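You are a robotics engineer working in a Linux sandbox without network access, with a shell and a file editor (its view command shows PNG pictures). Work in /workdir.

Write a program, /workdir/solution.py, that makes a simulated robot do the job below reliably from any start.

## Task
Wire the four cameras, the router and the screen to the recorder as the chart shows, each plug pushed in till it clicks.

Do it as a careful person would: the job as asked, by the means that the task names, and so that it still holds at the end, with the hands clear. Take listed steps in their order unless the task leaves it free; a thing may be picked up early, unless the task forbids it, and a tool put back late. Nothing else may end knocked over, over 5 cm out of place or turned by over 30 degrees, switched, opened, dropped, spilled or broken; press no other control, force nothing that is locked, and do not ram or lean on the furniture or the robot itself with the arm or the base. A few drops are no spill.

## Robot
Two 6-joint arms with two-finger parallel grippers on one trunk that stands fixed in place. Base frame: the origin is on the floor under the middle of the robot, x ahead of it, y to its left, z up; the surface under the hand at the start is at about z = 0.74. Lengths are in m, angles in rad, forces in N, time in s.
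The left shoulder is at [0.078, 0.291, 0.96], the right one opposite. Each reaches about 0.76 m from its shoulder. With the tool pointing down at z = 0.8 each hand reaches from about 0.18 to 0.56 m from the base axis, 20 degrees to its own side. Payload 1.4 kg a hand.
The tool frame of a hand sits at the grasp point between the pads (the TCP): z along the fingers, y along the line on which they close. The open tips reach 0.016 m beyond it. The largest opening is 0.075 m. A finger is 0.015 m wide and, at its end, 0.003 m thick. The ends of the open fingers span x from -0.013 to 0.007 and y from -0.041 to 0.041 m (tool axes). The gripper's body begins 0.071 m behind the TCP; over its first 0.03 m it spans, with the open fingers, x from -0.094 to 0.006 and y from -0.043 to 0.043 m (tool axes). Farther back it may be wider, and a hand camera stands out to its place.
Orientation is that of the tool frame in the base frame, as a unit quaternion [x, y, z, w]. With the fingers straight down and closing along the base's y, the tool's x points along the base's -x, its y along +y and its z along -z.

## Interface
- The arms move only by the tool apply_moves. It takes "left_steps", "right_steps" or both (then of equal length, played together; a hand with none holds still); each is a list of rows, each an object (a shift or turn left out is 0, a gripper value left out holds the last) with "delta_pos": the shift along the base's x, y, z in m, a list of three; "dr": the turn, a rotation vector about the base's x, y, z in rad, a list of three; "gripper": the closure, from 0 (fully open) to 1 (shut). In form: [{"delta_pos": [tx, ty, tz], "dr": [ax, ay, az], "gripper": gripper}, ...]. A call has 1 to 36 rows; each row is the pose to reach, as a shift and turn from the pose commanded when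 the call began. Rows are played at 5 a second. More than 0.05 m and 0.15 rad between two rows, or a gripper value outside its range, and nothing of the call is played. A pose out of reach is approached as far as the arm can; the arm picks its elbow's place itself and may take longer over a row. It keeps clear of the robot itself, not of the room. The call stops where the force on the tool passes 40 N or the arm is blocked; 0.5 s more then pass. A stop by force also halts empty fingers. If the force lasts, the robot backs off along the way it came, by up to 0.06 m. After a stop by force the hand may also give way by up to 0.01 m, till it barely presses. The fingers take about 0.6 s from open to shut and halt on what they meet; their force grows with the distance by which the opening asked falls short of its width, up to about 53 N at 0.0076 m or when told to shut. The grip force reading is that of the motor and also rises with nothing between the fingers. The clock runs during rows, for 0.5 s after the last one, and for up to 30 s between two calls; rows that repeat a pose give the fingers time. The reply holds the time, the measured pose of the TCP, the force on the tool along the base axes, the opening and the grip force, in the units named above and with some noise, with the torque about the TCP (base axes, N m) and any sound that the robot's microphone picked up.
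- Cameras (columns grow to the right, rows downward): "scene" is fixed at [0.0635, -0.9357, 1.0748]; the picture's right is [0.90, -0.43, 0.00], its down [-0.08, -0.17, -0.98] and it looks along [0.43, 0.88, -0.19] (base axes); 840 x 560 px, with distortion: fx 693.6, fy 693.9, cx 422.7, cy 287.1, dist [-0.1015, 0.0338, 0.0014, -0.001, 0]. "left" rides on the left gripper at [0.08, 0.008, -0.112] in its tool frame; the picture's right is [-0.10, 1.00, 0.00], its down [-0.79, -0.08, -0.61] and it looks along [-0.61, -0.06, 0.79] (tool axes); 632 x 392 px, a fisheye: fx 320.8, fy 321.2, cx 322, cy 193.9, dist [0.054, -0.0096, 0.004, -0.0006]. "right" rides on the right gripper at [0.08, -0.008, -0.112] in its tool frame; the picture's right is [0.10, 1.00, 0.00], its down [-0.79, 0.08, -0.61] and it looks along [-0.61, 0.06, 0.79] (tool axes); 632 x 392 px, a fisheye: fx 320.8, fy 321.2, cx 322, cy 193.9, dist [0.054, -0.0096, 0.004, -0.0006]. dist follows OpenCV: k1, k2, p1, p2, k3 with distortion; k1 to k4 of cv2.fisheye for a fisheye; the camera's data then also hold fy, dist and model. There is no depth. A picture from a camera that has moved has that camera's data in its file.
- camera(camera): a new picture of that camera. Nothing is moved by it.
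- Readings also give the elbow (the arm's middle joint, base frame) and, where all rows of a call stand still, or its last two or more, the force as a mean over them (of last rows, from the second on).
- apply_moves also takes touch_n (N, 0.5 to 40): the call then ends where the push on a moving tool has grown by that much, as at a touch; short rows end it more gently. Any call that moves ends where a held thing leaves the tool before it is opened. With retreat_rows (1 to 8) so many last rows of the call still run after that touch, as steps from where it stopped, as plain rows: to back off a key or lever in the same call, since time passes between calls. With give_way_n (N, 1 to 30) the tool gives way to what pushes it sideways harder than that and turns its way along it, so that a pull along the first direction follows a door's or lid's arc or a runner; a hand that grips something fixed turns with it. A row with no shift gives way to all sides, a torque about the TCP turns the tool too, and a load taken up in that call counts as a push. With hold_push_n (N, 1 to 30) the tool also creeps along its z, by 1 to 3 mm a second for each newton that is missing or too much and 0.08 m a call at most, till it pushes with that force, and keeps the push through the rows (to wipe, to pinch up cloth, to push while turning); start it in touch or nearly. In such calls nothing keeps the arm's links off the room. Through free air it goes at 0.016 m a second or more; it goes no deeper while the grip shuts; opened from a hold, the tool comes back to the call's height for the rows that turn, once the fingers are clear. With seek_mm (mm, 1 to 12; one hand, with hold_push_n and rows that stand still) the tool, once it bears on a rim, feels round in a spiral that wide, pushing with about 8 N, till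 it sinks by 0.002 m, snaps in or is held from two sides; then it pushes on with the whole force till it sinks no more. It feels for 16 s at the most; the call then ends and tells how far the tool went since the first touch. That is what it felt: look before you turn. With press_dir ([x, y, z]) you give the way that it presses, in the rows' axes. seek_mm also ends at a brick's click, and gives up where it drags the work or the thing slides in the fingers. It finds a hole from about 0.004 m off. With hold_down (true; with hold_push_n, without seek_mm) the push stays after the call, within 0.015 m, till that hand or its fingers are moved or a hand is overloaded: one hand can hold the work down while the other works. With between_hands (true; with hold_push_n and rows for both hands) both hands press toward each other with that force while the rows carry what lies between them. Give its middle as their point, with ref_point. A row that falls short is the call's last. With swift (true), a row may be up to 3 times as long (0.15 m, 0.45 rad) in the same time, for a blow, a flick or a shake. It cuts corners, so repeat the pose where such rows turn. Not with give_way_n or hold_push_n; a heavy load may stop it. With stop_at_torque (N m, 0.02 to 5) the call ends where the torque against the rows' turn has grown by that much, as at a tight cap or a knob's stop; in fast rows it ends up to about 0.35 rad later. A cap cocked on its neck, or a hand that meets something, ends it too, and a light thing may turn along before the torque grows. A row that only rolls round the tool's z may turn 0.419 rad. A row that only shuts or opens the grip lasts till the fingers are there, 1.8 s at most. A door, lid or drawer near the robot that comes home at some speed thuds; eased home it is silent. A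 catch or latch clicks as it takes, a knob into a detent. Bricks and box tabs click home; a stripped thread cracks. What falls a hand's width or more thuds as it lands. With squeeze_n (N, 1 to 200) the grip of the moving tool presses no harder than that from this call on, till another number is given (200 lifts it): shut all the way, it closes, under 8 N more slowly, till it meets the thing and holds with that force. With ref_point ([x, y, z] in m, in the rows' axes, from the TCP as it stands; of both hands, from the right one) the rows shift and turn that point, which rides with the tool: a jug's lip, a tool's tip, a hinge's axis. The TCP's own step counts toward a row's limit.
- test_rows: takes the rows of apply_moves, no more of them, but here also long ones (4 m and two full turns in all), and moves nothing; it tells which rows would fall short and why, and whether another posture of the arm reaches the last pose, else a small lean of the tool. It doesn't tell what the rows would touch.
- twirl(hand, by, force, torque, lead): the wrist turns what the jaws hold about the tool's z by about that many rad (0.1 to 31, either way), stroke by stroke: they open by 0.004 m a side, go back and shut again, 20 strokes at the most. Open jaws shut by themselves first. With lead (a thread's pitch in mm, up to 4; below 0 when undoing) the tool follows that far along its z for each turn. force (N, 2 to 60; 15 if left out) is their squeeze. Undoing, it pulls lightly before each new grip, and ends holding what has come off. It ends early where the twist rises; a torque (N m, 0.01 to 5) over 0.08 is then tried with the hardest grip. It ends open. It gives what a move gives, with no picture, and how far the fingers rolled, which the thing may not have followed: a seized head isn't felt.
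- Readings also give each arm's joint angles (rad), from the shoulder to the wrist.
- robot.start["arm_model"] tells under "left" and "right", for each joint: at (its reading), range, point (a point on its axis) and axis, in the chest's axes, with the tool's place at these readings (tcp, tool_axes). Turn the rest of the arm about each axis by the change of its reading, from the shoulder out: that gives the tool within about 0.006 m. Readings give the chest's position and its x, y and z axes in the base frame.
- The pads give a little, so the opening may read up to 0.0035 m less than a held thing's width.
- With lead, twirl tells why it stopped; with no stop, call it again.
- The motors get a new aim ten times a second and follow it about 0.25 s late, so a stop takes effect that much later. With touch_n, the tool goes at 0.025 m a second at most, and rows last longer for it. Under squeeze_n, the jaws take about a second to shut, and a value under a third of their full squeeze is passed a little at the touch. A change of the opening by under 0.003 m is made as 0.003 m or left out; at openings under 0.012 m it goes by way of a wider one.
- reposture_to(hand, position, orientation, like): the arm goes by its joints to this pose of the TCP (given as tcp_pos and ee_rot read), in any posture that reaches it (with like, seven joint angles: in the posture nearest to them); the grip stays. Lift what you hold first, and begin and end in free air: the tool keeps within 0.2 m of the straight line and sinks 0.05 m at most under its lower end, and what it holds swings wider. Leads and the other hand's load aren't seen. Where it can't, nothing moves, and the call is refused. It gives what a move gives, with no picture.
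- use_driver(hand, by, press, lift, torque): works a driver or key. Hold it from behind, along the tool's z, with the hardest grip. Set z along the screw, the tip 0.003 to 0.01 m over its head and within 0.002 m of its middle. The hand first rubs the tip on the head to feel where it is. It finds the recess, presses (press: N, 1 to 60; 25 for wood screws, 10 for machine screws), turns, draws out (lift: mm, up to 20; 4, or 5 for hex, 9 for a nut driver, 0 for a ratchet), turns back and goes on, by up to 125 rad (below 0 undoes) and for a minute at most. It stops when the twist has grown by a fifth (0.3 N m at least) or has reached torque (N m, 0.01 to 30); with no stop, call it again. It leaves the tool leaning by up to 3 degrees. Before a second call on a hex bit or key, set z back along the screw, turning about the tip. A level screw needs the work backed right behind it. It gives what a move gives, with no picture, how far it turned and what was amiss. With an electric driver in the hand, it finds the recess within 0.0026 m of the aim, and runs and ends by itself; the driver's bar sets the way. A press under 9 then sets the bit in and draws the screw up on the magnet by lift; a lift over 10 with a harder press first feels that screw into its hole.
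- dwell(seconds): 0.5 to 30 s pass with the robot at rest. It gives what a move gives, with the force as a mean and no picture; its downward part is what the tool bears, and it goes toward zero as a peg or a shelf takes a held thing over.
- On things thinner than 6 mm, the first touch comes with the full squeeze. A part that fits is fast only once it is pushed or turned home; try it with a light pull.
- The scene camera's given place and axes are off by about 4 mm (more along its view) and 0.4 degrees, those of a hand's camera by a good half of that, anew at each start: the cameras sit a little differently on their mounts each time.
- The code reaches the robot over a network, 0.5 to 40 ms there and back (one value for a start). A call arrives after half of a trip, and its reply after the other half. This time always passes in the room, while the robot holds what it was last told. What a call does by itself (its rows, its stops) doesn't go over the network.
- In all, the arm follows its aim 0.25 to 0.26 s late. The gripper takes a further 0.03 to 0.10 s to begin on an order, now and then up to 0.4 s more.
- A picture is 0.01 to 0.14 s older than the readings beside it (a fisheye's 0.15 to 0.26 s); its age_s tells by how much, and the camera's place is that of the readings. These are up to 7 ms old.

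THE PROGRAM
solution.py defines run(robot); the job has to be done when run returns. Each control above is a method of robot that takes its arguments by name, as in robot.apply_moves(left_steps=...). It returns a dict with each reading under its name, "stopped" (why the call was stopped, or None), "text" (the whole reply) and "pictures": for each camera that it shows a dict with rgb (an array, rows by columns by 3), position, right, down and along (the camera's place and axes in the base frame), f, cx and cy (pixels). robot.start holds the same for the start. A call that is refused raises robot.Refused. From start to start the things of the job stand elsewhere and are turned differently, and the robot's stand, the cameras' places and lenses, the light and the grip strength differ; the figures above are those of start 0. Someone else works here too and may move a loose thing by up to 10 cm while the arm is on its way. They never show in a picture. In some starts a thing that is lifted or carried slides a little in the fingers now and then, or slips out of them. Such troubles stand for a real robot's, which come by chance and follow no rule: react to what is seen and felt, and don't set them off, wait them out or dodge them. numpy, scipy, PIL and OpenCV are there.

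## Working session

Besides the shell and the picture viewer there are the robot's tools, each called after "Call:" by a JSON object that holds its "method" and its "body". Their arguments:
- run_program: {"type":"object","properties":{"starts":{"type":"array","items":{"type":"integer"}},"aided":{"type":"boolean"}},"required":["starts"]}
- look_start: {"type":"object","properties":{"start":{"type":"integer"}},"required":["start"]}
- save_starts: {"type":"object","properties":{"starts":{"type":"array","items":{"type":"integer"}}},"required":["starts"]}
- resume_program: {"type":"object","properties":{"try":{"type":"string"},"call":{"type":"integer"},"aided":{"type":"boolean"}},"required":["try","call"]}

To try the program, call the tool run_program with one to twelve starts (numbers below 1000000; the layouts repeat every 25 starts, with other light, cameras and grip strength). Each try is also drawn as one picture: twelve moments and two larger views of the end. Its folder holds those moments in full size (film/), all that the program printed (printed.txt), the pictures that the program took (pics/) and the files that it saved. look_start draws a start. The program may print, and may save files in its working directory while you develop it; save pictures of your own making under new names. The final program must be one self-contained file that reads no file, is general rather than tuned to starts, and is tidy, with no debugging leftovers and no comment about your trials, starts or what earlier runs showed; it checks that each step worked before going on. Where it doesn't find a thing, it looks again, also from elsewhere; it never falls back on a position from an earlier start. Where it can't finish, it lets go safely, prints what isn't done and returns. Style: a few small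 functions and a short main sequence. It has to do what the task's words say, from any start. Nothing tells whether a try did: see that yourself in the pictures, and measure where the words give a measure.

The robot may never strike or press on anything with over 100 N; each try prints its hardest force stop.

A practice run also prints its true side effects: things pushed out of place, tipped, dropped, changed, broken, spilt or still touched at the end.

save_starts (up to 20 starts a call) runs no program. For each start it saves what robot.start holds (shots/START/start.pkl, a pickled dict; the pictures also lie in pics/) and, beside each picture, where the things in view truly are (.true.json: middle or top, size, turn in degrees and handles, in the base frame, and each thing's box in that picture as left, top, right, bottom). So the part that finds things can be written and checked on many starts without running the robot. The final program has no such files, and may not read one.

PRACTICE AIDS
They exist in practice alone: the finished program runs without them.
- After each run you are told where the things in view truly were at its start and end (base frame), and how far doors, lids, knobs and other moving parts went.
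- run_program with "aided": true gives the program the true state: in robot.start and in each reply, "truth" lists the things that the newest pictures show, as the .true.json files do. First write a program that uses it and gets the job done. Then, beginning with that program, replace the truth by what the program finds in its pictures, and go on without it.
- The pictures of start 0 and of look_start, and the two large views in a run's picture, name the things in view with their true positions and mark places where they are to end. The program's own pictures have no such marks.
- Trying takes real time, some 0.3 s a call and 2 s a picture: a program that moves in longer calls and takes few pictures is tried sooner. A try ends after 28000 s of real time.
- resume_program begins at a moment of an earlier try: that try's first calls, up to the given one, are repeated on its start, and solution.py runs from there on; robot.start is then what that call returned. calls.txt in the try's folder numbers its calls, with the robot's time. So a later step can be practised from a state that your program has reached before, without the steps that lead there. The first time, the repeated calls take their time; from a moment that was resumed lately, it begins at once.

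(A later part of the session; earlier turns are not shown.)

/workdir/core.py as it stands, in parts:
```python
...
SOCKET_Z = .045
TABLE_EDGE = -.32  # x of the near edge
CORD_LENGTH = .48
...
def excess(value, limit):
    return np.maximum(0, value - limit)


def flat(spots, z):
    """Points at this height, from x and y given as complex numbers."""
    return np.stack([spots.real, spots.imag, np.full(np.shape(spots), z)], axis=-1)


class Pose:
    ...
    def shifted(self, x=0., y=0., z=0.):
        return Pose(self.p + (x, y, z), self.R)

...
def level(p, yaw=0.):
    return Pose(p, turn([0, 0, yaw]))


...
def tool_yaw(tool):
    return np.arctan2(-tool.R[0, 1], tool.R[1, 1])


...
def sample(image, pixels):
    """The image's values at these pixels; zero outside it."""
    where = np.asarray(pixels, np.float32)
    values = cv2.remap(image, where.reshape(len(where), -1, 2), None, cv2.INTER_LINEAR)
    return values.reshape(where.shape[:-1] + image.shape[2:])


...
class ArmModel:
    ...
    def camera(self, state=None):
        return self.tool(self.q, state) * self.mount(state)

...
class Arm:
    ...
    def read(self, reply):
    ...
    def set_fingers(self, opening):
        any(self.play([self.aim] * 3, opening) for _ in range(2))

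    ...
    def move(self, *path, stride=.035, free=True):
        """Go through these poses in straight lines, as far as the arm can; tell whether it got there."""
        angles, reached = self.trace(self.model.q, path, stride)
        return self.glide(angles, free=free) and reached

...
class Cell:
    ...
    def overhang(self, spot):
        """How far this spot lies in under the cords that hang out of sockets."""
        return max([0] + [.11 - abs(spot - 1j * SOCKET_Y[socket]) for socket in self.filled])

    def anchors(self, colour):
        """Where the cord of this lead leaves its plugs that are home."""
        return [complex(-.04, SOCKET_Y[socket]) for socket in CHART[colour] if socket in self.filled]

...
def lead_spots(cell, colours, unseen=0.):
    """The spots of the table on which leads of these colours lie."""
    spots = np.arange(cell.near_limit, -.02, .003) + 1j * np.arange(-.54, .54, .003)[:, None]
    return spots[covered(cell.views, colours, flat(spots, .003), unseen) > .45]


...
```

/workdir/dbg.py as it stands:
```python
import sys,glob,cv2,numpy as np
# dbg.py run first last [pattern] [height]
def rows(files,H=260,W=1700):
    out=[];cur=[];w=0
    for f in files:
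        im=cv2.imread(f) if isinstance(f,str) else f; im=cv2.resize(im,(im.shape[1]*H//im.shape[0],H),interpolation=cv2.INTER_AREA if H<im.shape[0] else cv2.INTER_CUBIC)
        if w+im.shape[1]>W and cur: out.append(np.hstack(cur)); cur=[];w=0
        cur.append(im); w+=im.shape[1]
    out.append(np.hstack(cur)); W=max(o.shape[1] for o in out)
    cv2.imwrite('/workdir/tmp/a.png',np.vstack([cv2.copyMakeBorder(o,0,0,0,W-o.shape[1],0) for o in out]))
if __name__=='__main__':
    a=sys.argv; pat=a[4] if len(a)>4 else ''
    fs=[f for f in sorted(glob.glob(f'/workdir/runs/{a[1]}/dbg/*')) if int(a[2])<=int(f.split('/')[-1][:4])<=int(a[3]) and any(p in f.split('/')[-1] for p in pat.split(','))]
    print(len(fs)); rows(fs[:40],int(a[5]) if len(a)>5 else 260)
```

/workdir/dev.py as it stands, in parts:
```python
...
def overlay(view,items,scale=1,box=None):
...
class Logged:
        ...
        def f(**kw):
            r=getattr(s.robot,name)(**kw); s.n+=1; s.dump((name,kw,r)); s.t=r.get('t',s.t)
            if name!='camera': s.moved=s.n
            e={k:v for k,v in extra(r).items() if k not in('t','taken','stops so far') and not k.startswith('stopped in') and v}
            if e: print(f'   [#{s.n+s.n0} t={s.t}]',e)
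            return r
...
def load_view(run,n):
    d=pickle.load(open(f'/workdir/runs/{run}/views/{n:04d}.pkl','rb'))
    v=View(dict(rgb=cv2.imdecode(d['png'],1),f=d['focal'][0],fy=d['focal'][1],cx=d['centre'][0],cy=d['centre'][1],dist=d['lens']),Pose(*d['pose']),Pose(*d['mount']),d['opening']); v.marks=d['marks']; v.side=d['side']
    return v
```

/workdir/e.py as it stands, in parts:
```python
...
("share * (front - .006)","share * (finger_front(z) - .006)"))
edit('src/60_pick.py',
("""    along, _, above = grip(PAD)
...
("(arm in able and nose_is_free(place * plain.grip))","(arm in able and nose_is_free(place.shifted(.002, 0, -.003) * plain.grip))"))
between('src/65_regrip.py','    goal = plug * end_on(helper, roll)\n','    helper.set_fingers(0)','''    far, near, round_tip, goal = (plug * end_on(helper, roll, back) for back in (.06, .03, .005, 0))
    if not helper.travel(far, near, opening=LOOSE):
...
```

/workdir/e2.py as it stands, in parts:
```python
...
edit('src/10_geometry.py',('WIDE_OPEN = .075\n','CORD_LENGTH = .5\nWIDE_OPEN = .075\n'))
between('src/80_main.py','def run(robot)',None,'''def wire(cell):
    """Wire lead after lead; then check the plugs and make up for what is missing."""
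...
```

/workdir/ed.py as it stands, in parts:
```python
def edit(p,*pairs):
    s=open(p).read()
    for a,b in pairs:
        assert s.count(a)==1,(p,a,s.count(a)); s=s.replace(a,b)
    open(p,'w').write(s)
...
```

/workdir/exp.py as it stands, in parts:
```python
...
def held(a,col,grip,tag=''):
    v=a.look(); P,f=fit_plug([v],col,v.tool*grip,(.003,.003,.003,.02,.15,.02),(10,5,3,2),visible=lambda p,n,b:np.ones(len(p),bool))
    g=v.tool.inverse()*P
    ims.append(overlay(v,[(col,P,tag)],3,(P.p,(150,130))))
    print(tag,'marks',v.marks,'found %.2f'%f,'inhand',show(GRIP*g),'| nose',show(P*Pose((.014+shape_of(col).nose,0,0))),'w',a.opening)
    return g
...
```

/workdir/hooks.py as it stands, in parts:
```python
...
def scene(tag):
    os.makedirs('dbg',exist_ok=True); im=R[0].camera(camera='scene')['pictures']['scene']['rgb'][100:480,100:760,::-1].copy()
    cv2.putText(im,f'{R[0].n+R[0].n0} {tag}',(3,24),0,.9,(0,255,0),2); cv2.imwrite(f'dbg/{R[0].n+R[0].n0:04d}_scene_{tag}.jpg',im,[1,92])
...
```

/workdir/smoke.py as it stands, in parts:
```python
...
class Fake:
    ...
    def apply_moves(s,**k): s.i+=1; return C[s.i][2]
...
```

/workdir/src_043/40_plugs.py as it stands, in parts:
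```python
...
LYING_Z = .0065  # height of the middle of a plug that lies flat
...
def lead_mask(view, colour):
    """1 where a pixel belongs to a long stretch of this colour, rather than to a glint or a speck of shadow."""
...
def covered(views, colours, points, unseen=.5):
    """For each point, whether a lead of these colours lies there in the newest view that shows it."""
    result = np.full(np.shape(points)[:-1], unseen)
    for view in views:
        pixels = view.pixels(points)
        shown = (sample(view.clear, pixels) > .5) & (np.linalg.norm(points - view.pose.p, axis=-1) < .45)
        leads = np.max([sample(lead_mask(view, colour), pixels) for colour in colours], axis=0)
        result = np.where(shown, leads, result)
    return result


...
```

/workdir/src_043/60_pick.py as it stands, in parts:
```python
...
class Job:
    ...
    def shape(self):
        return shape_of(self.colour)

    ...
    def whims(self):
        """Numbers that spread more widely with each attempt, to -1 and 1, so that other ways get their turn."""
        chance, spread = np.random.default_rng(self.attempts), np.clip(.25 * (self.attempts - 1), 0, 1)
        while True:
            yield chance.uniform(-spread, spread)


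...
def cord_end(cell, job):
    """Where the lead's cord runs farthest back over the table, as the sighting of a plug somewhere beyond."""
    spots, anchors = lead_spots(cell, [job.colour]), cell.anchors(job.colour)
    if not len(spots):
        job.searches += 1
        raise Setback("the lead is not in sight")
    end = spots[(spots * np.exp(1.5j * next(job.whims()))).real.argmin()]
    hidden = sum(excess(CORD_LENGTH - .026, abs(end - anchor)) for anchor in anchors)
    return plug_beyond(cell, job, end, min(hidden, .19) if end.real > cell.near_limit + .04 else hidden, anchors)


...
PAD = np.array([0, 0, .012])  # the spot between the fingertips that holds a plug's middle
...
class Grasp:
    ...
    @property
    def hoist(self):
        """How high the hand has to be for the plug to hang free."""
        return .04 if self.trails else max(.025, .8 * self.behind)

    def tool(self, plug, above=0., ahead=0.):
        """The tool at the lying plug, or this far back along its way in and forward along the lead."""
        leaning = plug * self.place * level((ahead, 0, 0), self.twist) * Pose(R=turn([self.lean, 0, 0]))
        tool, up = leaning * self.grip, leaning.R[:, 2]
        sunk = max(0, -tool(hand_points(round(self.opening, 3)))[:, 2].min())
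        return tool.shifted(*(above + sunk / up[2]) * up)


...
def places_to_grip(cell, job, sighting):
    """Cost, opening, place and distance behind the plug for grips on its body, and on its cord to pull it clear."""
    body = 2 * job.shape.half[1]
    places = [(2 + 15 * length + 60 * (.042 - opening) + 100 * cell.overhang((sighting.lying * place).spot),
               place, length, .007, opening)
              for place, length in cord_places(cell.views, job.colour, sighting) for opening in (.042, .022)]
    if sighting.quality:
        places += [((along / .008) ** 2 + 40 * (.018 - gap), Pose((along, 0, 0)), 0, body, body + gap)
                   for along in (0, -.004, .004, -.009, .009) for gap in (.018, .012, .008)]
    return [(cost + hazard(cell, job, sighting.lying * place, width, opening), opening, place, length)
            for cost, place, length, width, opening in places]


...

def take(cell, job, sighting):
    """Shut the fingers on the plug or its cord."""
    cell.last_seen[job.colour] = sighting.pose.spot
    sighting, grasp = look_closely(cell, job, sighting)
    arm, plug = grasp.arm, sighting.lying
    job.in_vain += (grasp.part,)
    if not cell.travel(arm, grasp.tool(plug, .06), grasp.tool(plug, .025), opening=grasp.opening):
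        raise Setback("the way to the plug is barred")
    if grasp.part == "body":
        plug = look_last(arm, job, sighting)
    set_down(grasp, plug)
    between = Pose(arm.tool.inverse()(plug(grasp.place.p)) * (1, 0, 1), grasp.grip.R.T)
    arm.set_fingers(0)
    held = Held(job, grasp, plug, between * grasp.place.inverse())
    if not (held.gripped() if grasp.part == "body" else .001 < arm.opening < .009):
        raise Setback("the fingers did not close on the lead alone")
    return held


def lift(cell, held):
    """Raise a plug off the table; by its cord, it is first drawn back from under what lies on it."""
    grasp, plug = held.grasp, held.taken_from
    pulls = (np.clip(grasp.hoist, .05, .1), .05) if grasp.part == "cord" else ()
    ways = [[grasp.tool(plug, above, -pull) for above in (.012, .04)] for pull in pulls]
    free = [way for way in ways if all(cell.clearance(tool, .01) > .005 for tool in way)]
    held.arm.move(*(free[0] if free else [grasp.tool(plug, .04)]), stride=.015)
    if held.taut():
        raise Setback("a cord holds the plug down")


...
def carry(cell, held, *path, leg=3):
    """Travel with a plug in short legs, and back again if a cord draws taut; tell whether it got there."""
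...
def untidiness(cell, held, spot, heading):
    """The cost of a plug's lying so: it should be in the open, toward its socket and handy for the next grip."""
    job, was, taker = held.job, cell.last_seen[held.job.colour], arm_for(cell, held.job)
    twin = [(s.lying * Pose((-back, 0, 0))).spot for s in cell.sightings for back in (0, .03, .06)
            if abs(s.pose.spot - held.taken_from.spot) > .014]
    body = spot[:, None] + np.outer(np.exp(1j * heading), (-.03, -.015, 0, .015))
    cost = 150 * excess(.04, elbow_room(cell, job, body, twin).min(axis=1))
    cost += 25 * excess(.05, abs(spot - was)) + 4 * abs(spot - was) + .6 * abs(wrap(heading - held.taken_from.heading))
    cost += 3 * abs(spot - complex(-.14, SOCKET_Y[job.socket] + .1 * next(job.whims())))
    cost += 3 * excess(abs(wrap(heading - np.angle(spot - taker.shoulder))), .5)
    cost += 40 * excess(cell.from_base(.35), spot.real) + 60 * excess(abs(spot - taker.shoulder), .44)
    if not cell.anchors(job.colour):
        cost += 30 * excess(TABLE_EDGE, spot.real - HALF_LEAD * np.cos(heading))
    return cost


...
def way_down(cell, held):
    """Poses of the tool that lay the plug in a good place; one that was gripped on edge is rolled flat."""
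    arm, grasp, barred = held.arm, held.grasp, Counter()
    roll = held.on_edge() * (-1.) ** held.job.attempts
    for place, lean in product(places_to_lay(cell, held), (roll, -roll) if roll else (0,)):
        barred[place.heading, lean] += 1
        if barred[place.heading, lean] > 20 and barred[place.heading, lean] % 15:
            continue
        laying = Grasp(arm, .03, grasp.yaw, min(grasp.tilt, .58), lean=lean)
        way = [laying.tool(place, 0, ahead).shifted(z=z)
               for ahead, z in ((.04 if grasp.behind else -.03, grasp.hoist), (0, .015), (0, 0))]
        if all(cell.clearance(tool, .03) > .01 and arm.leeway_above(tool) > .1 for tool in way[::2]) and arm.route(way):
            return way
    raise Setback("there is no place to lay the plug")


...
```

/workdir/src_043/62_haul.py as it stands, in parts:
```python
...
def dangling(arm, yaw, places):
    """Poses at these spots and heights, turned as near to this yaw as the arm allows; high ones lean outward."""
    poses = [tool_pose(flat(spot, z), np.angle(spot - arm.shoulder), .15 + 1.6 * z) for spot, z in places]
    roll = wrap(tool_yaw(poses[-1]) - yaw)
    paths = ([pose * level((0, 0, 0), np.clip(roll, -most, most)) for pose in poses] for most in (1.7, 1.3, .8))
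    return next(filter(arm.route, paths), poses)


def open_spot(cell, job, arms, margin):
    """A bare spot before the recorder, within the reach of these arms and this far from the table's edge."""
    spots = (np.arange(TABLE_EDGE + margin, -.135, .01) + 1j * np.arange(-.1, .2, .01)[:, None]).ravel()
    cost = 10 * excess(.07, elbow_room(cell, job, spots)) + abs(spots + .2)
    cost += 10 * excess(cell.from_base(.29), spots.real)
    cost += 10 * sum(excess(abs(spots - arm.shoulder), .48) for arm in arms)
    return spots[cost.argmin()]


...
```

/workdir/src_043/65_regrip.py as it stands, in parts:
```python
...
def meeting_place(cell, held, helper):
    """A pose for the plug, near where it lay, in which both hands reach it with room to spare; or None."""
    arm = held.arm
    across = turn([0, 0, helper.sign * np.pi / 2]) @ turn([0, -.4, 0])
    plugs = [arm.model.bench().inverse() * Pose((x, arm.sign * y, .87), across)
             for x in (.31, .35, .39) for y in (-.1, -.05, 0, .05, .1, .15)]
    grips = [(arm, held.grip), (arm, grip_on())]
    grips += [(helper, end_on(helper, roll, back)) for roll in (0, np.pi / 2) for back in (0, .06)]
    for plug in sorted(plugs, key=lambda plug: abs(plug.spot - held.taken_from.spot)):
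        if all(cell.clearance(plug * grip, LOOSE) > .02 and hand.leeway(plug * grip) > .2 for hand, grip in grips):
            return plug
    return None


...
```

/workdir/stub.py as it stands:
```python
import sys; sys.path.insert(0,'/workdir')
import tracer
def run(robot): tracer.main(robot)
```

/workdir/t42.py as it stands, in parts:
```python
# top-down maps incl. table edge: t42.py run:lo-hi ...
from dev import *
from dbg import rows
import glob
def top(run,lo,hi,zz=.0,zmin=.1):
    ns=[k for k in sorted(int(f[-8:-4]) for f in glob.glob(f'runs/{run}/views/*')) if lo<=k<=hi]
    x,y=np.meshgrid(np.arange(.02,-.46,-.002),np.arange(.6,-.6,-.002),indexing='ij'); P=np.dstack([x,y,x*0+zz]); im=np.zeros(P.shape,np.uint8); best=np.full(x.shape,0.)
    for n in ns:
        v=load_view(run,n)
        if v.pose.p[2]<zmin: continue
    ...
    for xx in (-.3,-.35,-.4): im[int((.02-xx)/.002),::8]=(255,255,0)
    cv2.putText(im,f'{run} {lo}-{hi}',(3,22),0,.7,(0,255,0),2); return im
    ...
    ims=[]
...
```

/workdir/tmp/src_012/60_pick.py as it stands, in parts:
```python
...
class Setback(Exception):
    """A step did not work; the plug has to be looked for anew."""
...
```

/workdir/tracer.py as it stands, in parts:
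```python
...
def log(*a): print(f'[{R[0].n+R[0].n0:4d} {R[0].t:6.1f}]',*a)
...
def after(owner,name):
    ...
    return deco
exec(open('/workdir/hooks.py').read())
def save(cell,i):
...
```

View /workdir/tmp/b.png

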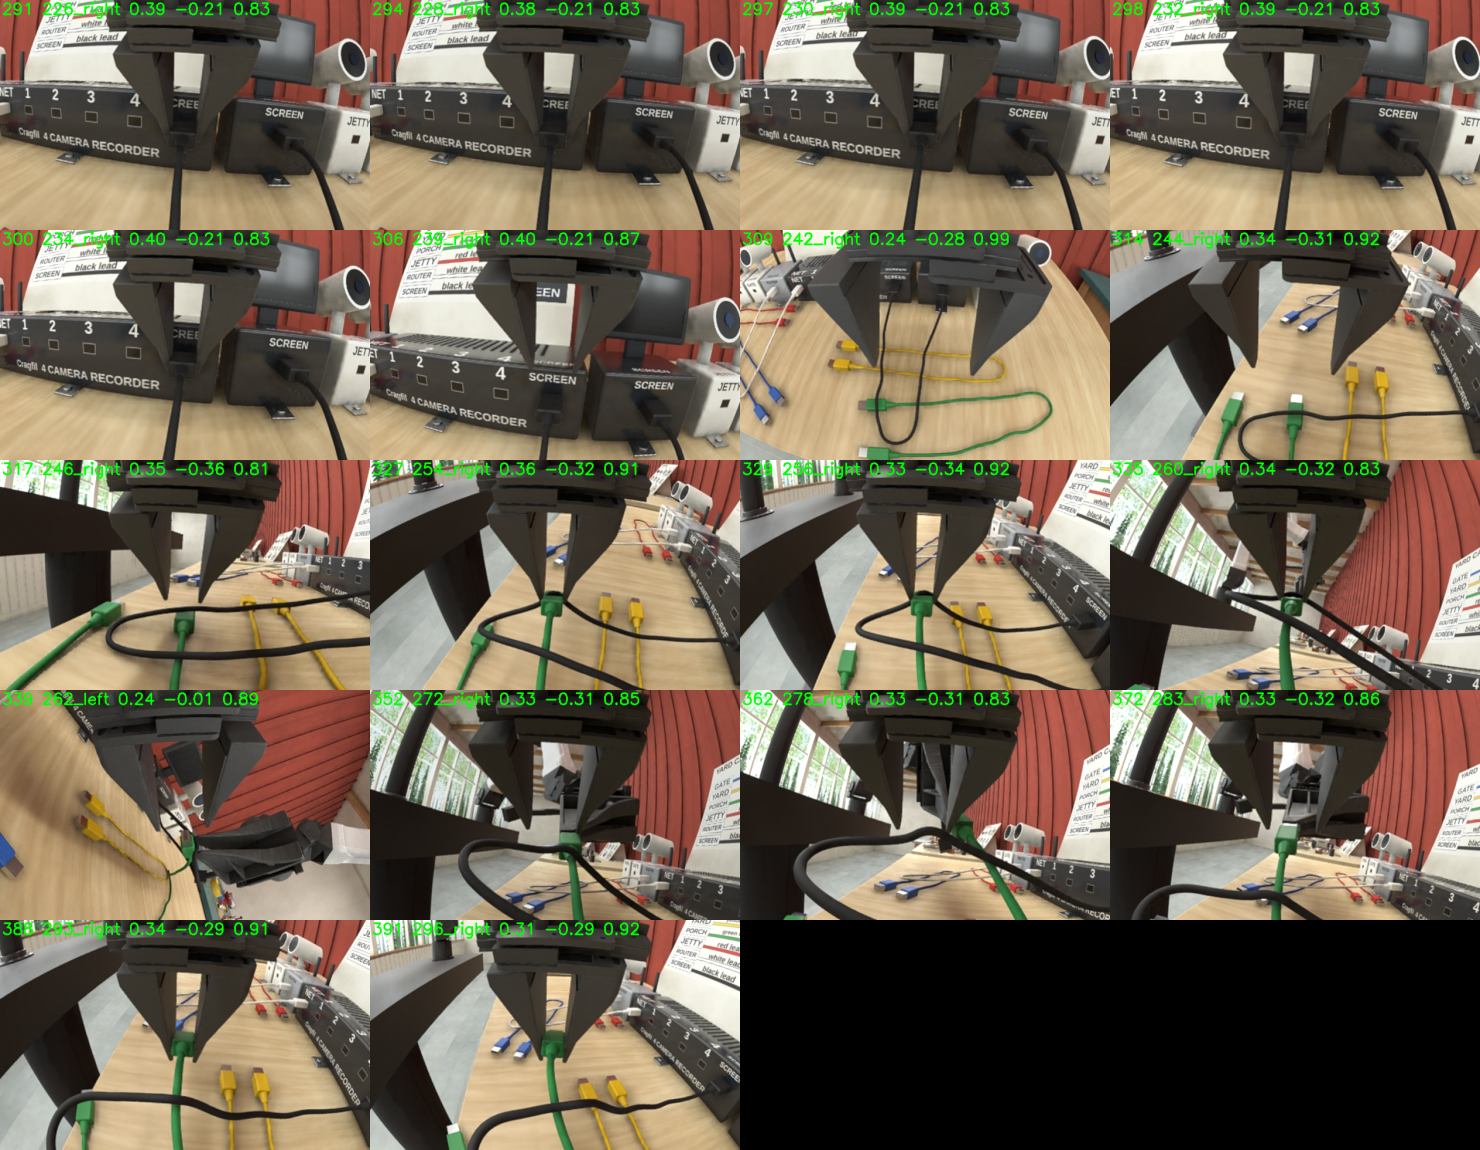

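```bash
cd /workdir && cat > tmp/e1.py <<'EOF'
from ed import *
edit('src/40_plugs.py',
('''    """For each point, whether a lead of these colours lies there in the newest view that shows it."""
    result = np.full(np.shape(points)[:-1], unseen)
    for view in views:
        pixels = view.pixels(points)
        shown = (sample(view.clear, pixels) > .5) & (np.linalg.norm(points - view.pose.p, axis=-1) < .45)
        leads = np.max([sample(lead_mask(view, colour), pixels) for colour in colours], axis=0)
        result = np.where(shown, leads, result)
    return result
''','''    """For each point, whether a lead of these colours lies there in the newest view that shows it well."""
    result, finest = np.full(np.shape(points)[:-1], unseen), 0
    for view in views:
        pixels, distance = view.pixels(points), np.linalg.norm(points - view.pose.p, axis=-1)
        detail = (sample(view.clear, pixels) > .5) * (distance < .45) * view.pose.p[2] / distance ** 3
        leads = np.max([sample(lead_mask(view, colour), pixels) for colour in colours], axis=0)
        result, finest = np.where(detail > .6 * finest, leads, result), np.maximum(finest, detail)
    return result
'''))
edit('src/62_haul.py',
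('''def open_spot(''','''def hoist(cell, held):
    """Raise a cord as high as its plugged-in end allows, so that a plug which hangs off the table comes up."""
    arm, behind = held.arm, held.grasp.behind
    for anchor in cell.anchors(held.job.colour):
        spot = anchor - .06 - .04j * np.sign(anchor.imag)
        height = SOCKET_Z + np.sqrt(excess((CORD_LENGTH - behind) ** 2, abs(spot - anchor) ** 2))
        if carry(cell, held, *dangling(arm, tool_yaw(arm.tool), [(spot, height)]), leg=1):
            heading = np.angle(held.taken_from.spot - spot)
            trail = np.sqrt(excess(behind ** 2, height ** 2)) * np.exp(1j * heading)
            held.taken_from = level(flat(spot + trail, LYING_Z), heading)


def open_spot('''))
edit('src/80_main.py',
('''    lift(cell, held)
''','''    lift(cell, held)
    if held.grasp.trails:
        hoist(cell, held)
'''))
edit('src/65_regrip.py',
('''    for plug in sorted(plugs, key=lambda plug: abs(plug.spot - held.taken_from.spot)):''',
 '''    for plug in sorted(plugs, key=lambda plug: abs(plug.spot - held.taken_from.spot) + 2 * excess(-.19, plug.p[0])):'''))
s=open('src/60_pick.py').read()
s=s.replace('def hoist(self)','def height(self)').replace('grasp.hoist','grasp.height')
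open('src/60_pick.py','w').write(s)
open('hooks.py','a').write('''
@after(core,'hoist')
def _(r,cell,h): log('hoisted',h.arm.tool.p*1000,h.arm.opening,(h.arm.lag*1000).round(),h.taken_from.p*1000); scene('hoist')
''')
EOF
python3 -c "exec(open('tmp/e1.py').read())" && sh build.sh && python3 smoke.py -l | tail -3; cat src/45_held.py | head -5
```

```text
# ---------------------------------------------------------------- a plug between the fingers
# Poses in this part are in the frame of the hand's own camera, where a held plug stands still.

REAR_EDGES = ["top", "bottom", "left", "right", "boot"]
smoke ok
```

Call:
{"method": "resume_program", "body": {"try": "038_start205", "call": 339}}

```text
start 205: the program ran to its end; ended at 883 s after 240 calls; force stops 0; side effects: dc green lead is still touched; picture: runs/044_start205/film.png
truly, at the start (base frame, m): blue lead middle [0.355, 0.103, 0.743]; blue plug middle [0.273, -0.024, 0.746], turned 155.0 degrees; blue plug middle [0.309, -0.041, 0.746], turned 155.0 degrees; yellow lead middle [0.404, -0.293, 0.743]; yellow plug middle [0.384, -0.144, 0.746], turned 0.0 degrees; yellow plug middle [0.424, -0.144, 0.746], turned 0.0 degrees; green lead middle [0.347, -0.366, 0.743]; green plug middle [0.288, -0.227, 0.746], turned 16.0 degrees; green plug middle [0.326, -0.216, 0.746], turned 16.0 degrees; red lead middle [0.496, 0.203, 0.743]; red plug middle [0.477, 0.053, 0.746], turned -180.0 degrees; red plug middle [0.517, 0.054, 0.746], turned -180.0 degrees; white lead middle [0.512, 0.109, 0.745]; white plug middle [0.467, -0.027, 0.746], turned 157.0 degrees; white plug middle [0.504, -0.043, 0.746], turned 157.0 degrees; black lead middle [0.488, -0.324, 0.743]
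truly, at the end (base frame, m): blue lead middle [0.355, 0.103, 0.743]; blue plug middle [0.273, -0.024, 0.746], turned 155.0 degrees; blue plug middle [0.309, -0.041, 0.746], turned 155.0 degrees; yellow lead middle [0.403, -0.293, 0.743]; yellow plug middle [0.384, -0.143, 0.746], turned 2.0 degrees; yellow plug middle [0.424, -0.144, 0.746], turned 0.0 degrees; green lead middle [0.364, -0.459, 0.798]; green plug middle [0.454, -0.511, 0.746], turned 49.0 degrees; green plug middle [0.536, -0.474, 0.785], turned 88.0 degrees; red lead middle [0.494, 0.203, 0.743]; red plug middle [0.471, 0.053, 0.746], turned -177.0 degrees; red plug middle [0.517, 0.054, 0.746], turned -180.0 degrees; white lead middle [0.39, 0.065, 0.762]; white plug middle [0.536, 0.025, 0.785], turned -90.0 degrees; white plug middle [0.536, 0.111, 0.785], turned -89.0 degrees; black lead middle [0.39, -0.239, 0.765]
```

```bash
cd /workdir; cut -c1-220 runs/044_start205/out.txt | grep -v "spot .* \[\]" | sed -n '16,200p'; ls runs/044_start205/dbg | grep scene
```

```text
[  24  551.4] lag [array([ -6., -14.,  -2.,   9.,  -9., -12.]), array([ -4., -10.,  -9.,  10.,  -6.,  -8.])]
[  24  551.4] ===== 0 ('green', '3') {} resume at 24
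[  43  584.2] travel failed left [-170.  -60.  140.] ypr[180.   17.2 180. ]
[  69  627.4] cord end green [-511.9 -400.2    6.5] -166
[  69  627.4] grasp r at [-512. -400.] -166 q0.00 IND -282 t-0.25 rev l0 w0 o42 leeway 0.21 room 0.111 hazard 13.3
[  72  634.4] grasp r at [-512. -400.] -166 q0.00 IND -282 t-0.25 rev l0 w0 o42 leeway 0.22 room 0.111 hazard 13.3
[  74  639.4] down [0.3 0.5 2.6] tipz 0.7 [1.1, 0.3, 5.3] gap 21
[  75  640.7] shut 0.0021 54.9 pad [-282.2   22.6   -0.4] tilt -0.22 tipz 0.8
[  82  651.1] hoisted [-110.8 -343.6  201.3] 0.0021 [  7. -49. -29. -15.  -1.  10.] [-277.8 -368.4    6.5]
[  83  651.1] way down [-192.2 -264.5   20.1] 42 room 21
[  86  657.2]    off [-21. -14. -60. -33. -20. -24.] [5.1, -3.3, -1.3] tcp [-190.3 -304.7  103. ]
[  87  657.2] way down [-192.2 -264.5   20.1] 42 room 21
[  88  659.9]    off [-14.   5. -48. -11.  -6.  -3.] [2.7, -2.8, 1.4] tcp [-201.3 -301.1   68.9]
[  92  666.6] let go 22.4 [-189.1 -262.1   59.2]
[  92  666.6] laid [-297.  -520.6   46.9] ypr[-108.2    0.3   -1.8]
[ 129  713.6] cord end green [-511.9 -301.8    6.5] 166
[ 129  713.6] grasp r at [-512. -302.] 166 q0.00 IND -251 t-0.00 rev l0 w0 o42 leeway 0.22 room 0.125 hazard 13.3
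[ 132  720.1] no grasp
[ 134  724.6] down [ 0.7 -0.2  0.6] tipz 0.1 [-0.2, -0.4, 2.7] gap 23
[ 135  726.1] shut 0.0 53.0 pad [-250.2   -3.1   -2.4] tilt -0.00 tipz 0.1
[ 135  726.1] setback the fingers did not close on the lead alone
green lead to 3: the fingers did not close on the lead alone
[ 137  729.2] let go 22.0 [-263.7 -337.8   52. ]
[ 166  769.2] travel failed left [-170.  -60.  140.] ypr[-178.1   17.2 -180. ]
[ 174  779.0] cord end green [-504.1 -273.7    6.5] 159
[ 174  779.0] grasp r at [-504. -274.] 159 q0.00 IND -236 t0.30 rev l0 w0 o42 leeway 0.56 room 0.111 hazard 13.3
[ 177  785.3] no grasp
[ 180  791.7] down [-0.4  0.4  3.4] tipz 1.8 [4.1, 1.1, 5.4] gap 59
[ 181  793.3] shut 0.0 55.0 pad [-236.    -0.6    0.4] tilt 0.30 tipz 1.6
[ 181  793.3] setback the fingers did not close on the lead alone
green lead to 3: the fingers did not close on the lead alone
[ 183  796.8] let go 22.0 [-275.5 -343.3   54.3]
[ 212  836.6] travel failed left [-170.  -60.  140.] ypr[-178.    17.2 -180. ]
[ 220  846.8] cord end green [-504.3 -274.     6.5] 159
[ 220  846.8] grasp r at [-504. -274.] 159 q0.00 IND -226 t0.30 rev l0 w0 o42 leeway 0.50 room 0.120 hazard 13.3
[ 223  853.3] grasp r at [-504. -274.] 159 q0.00 IND -213 t0.30 rev l0 w0 o42 leeway 0.40 room 0.133 hazard 13.3
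[ 226  860.8] down [ 0.8 -0.3  3.1] tipz 1.4 [0.7, 0.0, 4.7] gap 43
[ 227  862.4] shut 0.0023 54.9 pad [-212.2   -4.9    0.1] tilt 0.27 tipz 1.6
[ 237  876.8]    off [-12.  66.  66.  27.   3.  -2.] [1.9, -2.4, -15.4] tcp [-117.2 -344.5  250.9]
[ 238  880.2]    off [  7. -72.  18. -14. -21. -12.] [0.9, -0.4, 1.3] tcp [-289.1 -343.3   37.8]
[ 238  880.2] setback a cord holds the plug back
green lead to 3: a cord holds the plug back
[ 240  883.3] let go 22.4 [-282.4 -347.2   83.1]
[ 240  883.3] END real 692 cpu 31 missing {'2', 'JETTY', '4', 'YARD', '1', 'GATE', '3'}
0083_scene_hoist.jpg
```

View /workdir/runs/044_start205/film.png

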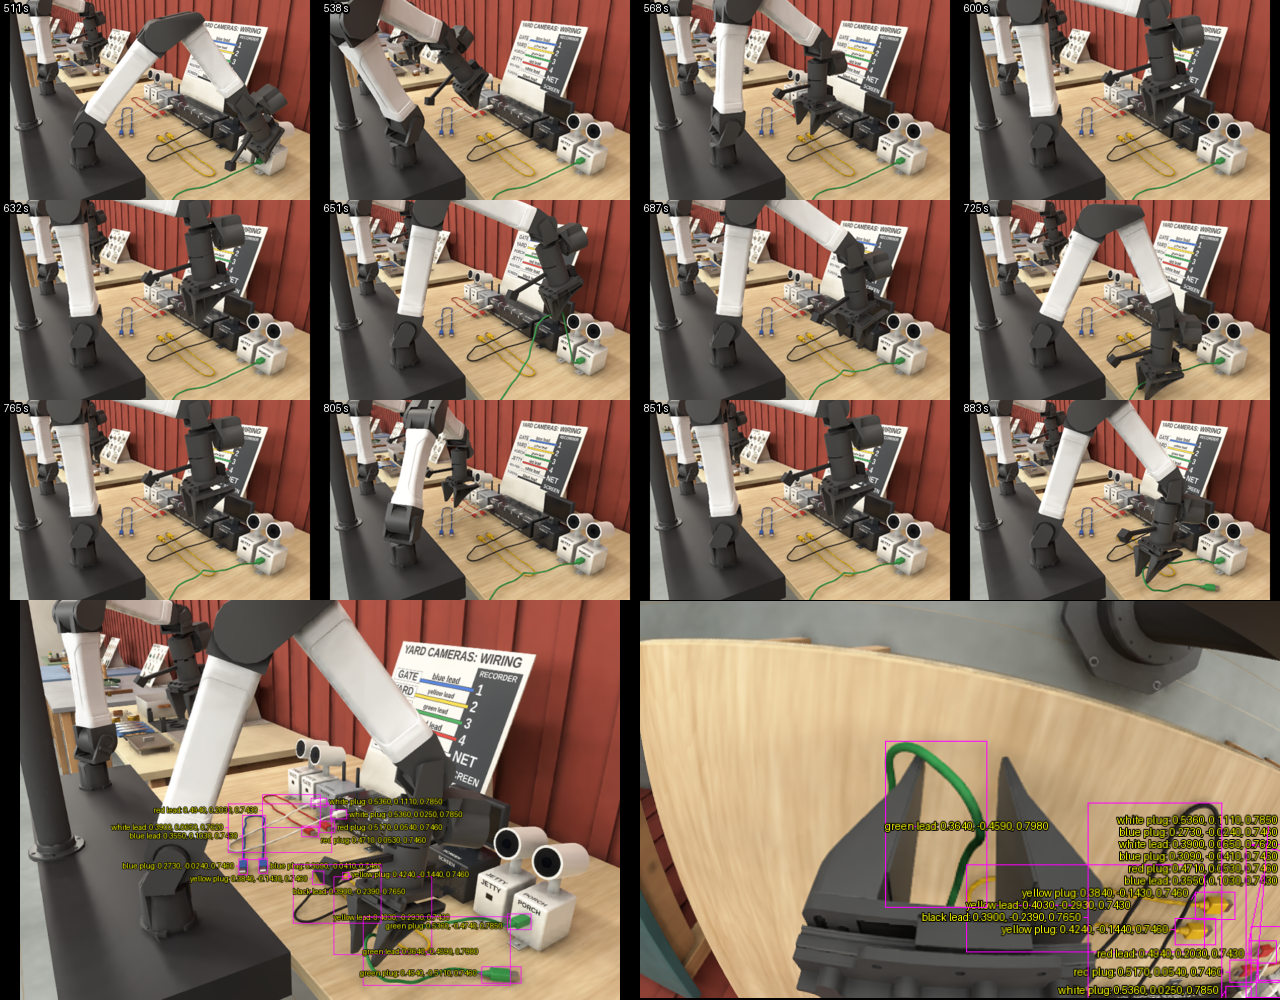

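```bash
cd /workdir && cat > t57.py <<'EOF'
# lead spots of a colour, as the program maps them: t57.py 044_start205 lo hi colour
from dev import *
import glob
from dbg import rows
from t42 import top
run,lo,hi,col=sys.argv[1],int(sys.argv[2]),int(sys.argv[3]),sys.argv[4]
ns=[k for k in sorted(int(f[-8:-4]) for f in glob.glob(f'runs/{run}/views/*')) if lo<=k<=hi]
class C: near_limit=-.315
ims=[]
for m in (ns[:-1],ns,ns[-1:]):
    c=C(); c.views=[load_view(run,n) for n in m]
    im=top(run,m[0],m[-1]); sp=lead_spots(c,[col])
    for s in sp: im[int((.02-s.real)/.002),int((.6-s.imag)/.002)]=(255,0,255)
    ims.append(cv2.resize(im[:,350:],None,fx=2,fy=2,interpolation=0))
ims.append(overlay(c.views[-1],[]))
print(c.views[-1].pose.p)
rows(ims,460)
EOF
python3 t57.py 044_start205 94 132 green
```

```text
[-0.4 -0.3  0.2]
```

View /workdir/tmp/a.png

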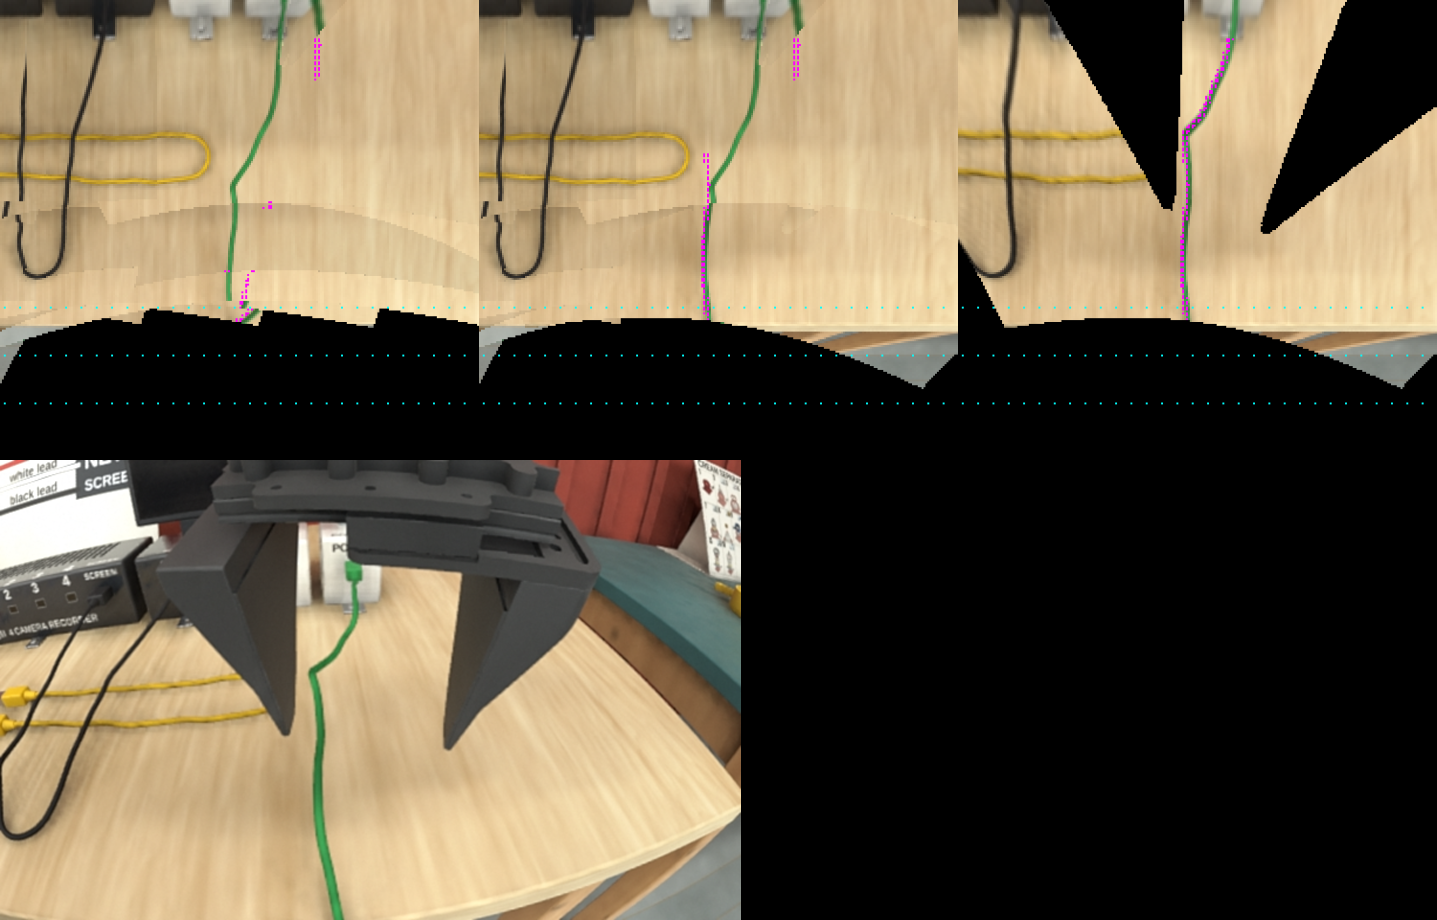

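```bash
cd /workdir && cat > tmp/e1.py <<'EOF'
import shutil
shutil.copy('src_043/40_plugs.py','src/40_plugs.py')
EOF
python3 tmp/e1.py; grep -nE " 72[0-9]\.[0-9] s" runs/044_start205/calls.txt; cat peek.py; cp peek.py solution.py
```

```text
470:470 720.1 s apply_moves
471:471 720.1 s camera
472:472 722.2 s apply_moves
473:473 724.6 s apply_moves
474:474 726.1 s apply_moves
475:475 727.5 s apply_moves
476:476 729.2 s apply_moves
import cv2
def run(robot):
    print({k:v for k,v in robot.start.items() if k.startswith('right_') or k in ('heard','t')})
    for c in ('scene','right'):
        cv2.imwrite(f'peek_{c}.png',robot.camera(camera=c)['pictures'][c]['rgb'][:,:,::-1])
```

```bash
cd /workdir && cat > solution.py <<'EOF'
import cv2
def run(robot):
    for k,g in enumerate((None,.6,.75,.9,1)):
        if g: print(robot.apply_moves(right_steps=[{'gripper':g}]*2)['right_width'])
        for c in ('scene','right'):
            cv2.imwrite(f'peek_{c}{k}.png',robot.camera(camera=c)['pictures'][c]['rgb'][:,:,::-1])
EOF
```

```text
(no output)
```

Call:
{"method": "resume_program", "body": {"try": "044_start205", "call": 473}}

```text
start 205: the program ran to its end; ended at 730 s after 14 calls; force stops 0; side effects: dc green lead is still touched; picture: runs/045_start205/film.png
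truly, at the start (base frame, m): blue lead middle [0.355, 0.103, 0.743]; blue plug middle [0.273, -0.024, 0.746], turned 155.0 degrees; blue plug middle [0.309, -0.041, 0.746], turned 155.0 degrees; yellow lead middle [0.404, -0.293, 0.743]; yellow plug middle [0.384, -0.144, 0.746], turned 0.0 degrees; yellow plug middle [0.424, -0.144, 0.746], turned 0.0 degrees; green lead middle [0.347, -0.366, 0.743]; green plug middle [0.288, -0.227, 0.746], turned 16.0 degrees; green plug middle [0.326, -0.216, 0.746], turned 16.0 degrees; red lead middle [0.496, 0.203, 0.743]; red plug middle [0.477, 0.053, 0.746], turned -180.0 degrees; red plug middle [0.517, 0.054, 0.746], turned -180.0 degrees; white lead middle [0.512, 0.109, 0.745]; white plug middle [0.467, -0.027, 0.746], turned 157.0 degrees; white plug middle [0.504, -0.043, 0.746], turned 157.0 degrees; black lead middle [0.488, -0.324, 0.743]
truly, at the end (base frame, m): blue lead middle [0.355, 0.103, 0.743]; blue plug middle [0.273, -0.024, 0.746], turned 155.0 degrees; blue plug middle [0.309, -0.041, 0.746], turned 155.0 degrees; yellow lead middle [0.403, -0.293, 0.743]; yellow plug middle [0.384, -0.143, 0.746], turned 2.0 degrees; yellow plug middle [0.424, -0.144, 0.746], turned 0.0 degrees; green lead middle [0.307, -0.444, 0.733]; green plug middle [0.209, -0.438, 0.528], turned -13.0 degrees; green plug middle [0.536, -0.474, 0.785], turned 88.0 degrees; red lead middle [0.494, 0.203, 0.743]; red plug middle [0.471, 0.053, 0.746], turned -177.0 degrees; red plug middle [0.517, 0.054, 0.746], turned -180.0 degrees; white lead middle [0.39, 0.065, 0.762]; white plug middle [0.536, 0.025, 0.785], turned -90.0 degrees; white plug middle [0.536, 0.111, 0.785], turned -89.0 degrees; black lead middle [0.39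, -0.239, 0.765]
0.0304
0.0185
0.0067
0.0
```

```bash
cd /workdir && cp stub.py solution.py; cat runs/045_start205/printed.txt; python3 - <<'EOF'
import cv2
from dbg import rows
d='runs/045_start205/'
rows([cv2.imread(d+f'peek_right{k}.png')[::-1,::-1].copy() for k in (0,2,4)]+[cv2.imread(d+f'peek_scene{k}.png')[330:,350:750].copy() for k in (0,2,4)],310)
EOF
```

```text
0.0304
0.0185
0.0067
0.0
```

View /workdir/tmp/a.png

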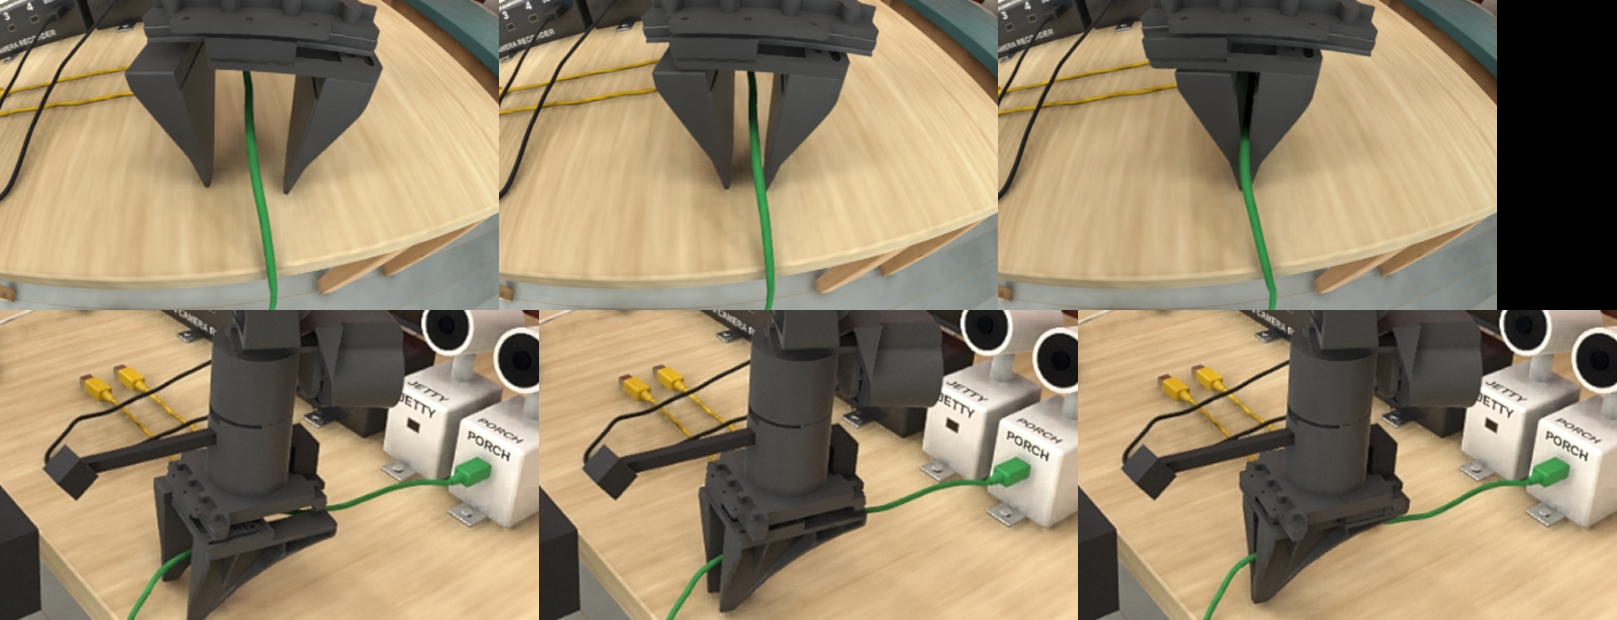

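```bash
cd /workdir && cat > tmp/e1.py <<'EOF'
from ed import *
edit('src/60_pick.py',
('''    spots, anchors = lead_spots(cell, [job.colour]), cell.anchors(job.colour)
    if not len(spots):
        job.searches += 1
        raise Setback("the lead is not in sight")
    end = spots[(spots * np.exp(1.5j * next(job.whims()))).real.argmin()]
    hidden = sum(''','''    for _ in range(2):
        spots, anchors = lead_spots(cell, [job.colour]), cell.anchors(job.colour)
        if not len(spots):
            job.searches += 1
            raise Setback("the lead is not in sight")
        end = spots[(spots * np.exp(1.5j * next(job.whims()))).real.argmin()]
        cell.views.sort(key=lambda view: -abs(view.pose.spot - end))  # the steepest view places a raised cord best
    hidden = sum('''),
('''    places = [(2 + 15 * length + 60 * (.042 - opening) + 100 * cell.overhang((sighting.lying * place).spot),
               place, length, .007, opening)
''','''    places = [(2 + 15 * length + 40 * excess(length, .2) + 60 * (.042 - opening)
               + 100 * cell.overhang((sighting.lying * place).spot), place, length, .007, opening)
'''),
('''def take(cell, job, sighting):''','''def pinch_cord(arm):
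    """Tell whether the shut fingers hold a cord; they meet under one that arches off the table, so try higher too."""
    for _ in range(2):
        if arm.opening < .001:
            arm.set_fingers(.016)
            arm.move(arm.tool.shifted(z=.015))
            arm.set_fingers(0)
    return .001 < arm.opening < .009


def take(cell, job, sighting):'''),
('''else .001 < arm.opening < .009):''','''else pinch_cord(arm)):'''),
('''    if not cell.anchors(job.colour):
        cost += 30''','''    cost += 300 * excess(TABLE_EDGE + .02, spot.real)
    if not cell.anchors(job.colour):
        cost += 30'''),
('''grasp.yaw, min(grasp.tilt, .58), lean=lean)''','''grasp.yaw, .45 if grasp.trails else min(grasp.tilt, .58), lean=lean)'''),
)
edit('src/62_haul.py',
('''(CORD_LENGTH - behind) ** 2''','''(CORD_LENGTH - behind - .025) ** 2'''))
open('hooks.py','a').write('''
@after(core,'pinch_cord')
def _(r,arm): log('pinch',r,arm.opening,'z %.0f'%(1000*arm.tool(PAD)[2]))
''')
EOF
python3 -c "exec(open('tmp/e1.py').read())" && sh build.sh && python3 smoke.py -l | tail -3; cp stub.py solution.py
```

```text
smoke ok
```

Call:
{"method": "resume_program", "body": {"try": "038_start205", "call": 339}}

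```text
start 205: the program ran to its end; ended at 785 s after 170 calls; force stops 0; side effects: none; picture: runs/046_start205/film.png
truly, at the start (base frame, m): blue lead middle [0.355, 0.103, 0.743]; blue plug middle [0.273, -0.024, 0.746], turned 155.0 degrees; blue plug middle [0.309, -0.041, 0.746], turned 155.0 degrees; yellow lead middle [0.404, -0.293, 0.743]; yellow plug middle [0.384, -0.144, 0.746], turned 0.0 degrees; yellow plug middle [0.424, -0.144, 0.746], turned 0.0 degrees; green lead middle [0.347, -0.366, 0.743]; green plug middle [0.288, -0.227, 0.746], turned 16.0 degrees; green plug middle [0.326, -0.216, 0.746], turned 16.0 degrees; red lead middle [0.496, 0.203, 0.743]; red plug middle [0.477, 0.053, 0.746], turned -180.0 degrees; red plug middle [0.517, 0.054, 0.746], turned -180.0 degrees; white lead middle [0.512, 0.109, 0.745]; white plug middle [0.467, -0.027, 0.746], turned 157.0 degrees; white plug middle [0.504, -0.043, 0.746], turned 157.0 degrees; black lead middle [0.488, -0.324, 0.743]
truly, at the end (base frame, m): blue lead middle [0.355, 0.103, 0.743]; blue plug middle [0.273, -0.024, 0.746], turned 155.0 degrees; blue plug middle [0.309, -0.041, 0.746], turned 155.0 degrees; yellow lead middle [0.403, -0.293, 0.743]; yellow plug middle [0.384, -0.143, 0.746], turned 2.0 degrees; yellow plug middle [0.424, -0.144, 0.746], turned 0.0 degrees; green lead middle [0.435, -0.295, 0.79]; green plug middle [0.536, -0.113, 0.785], turned -90.0 degrees; green plug middle [0.536, -0.475, 0.785], turned 88.0 degrees; red lead middle [0.494, 0.203, 0.743]; red plug middle [0.471, 0.053, 0.746], turned -177.0 degrees; red plug middle [0.517, 0.054, 0.746], turned -180.0 degrees; white lead middle [0.39, 0.065, 0.762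]; white plug middle [0.536, 0.025, 0.785], turned -90.0 degrees; white plug middle [0.536, 0.111, 0.785], turned -89.0 degrees; black lead middle [0.391, -0.239, 0.762]
```

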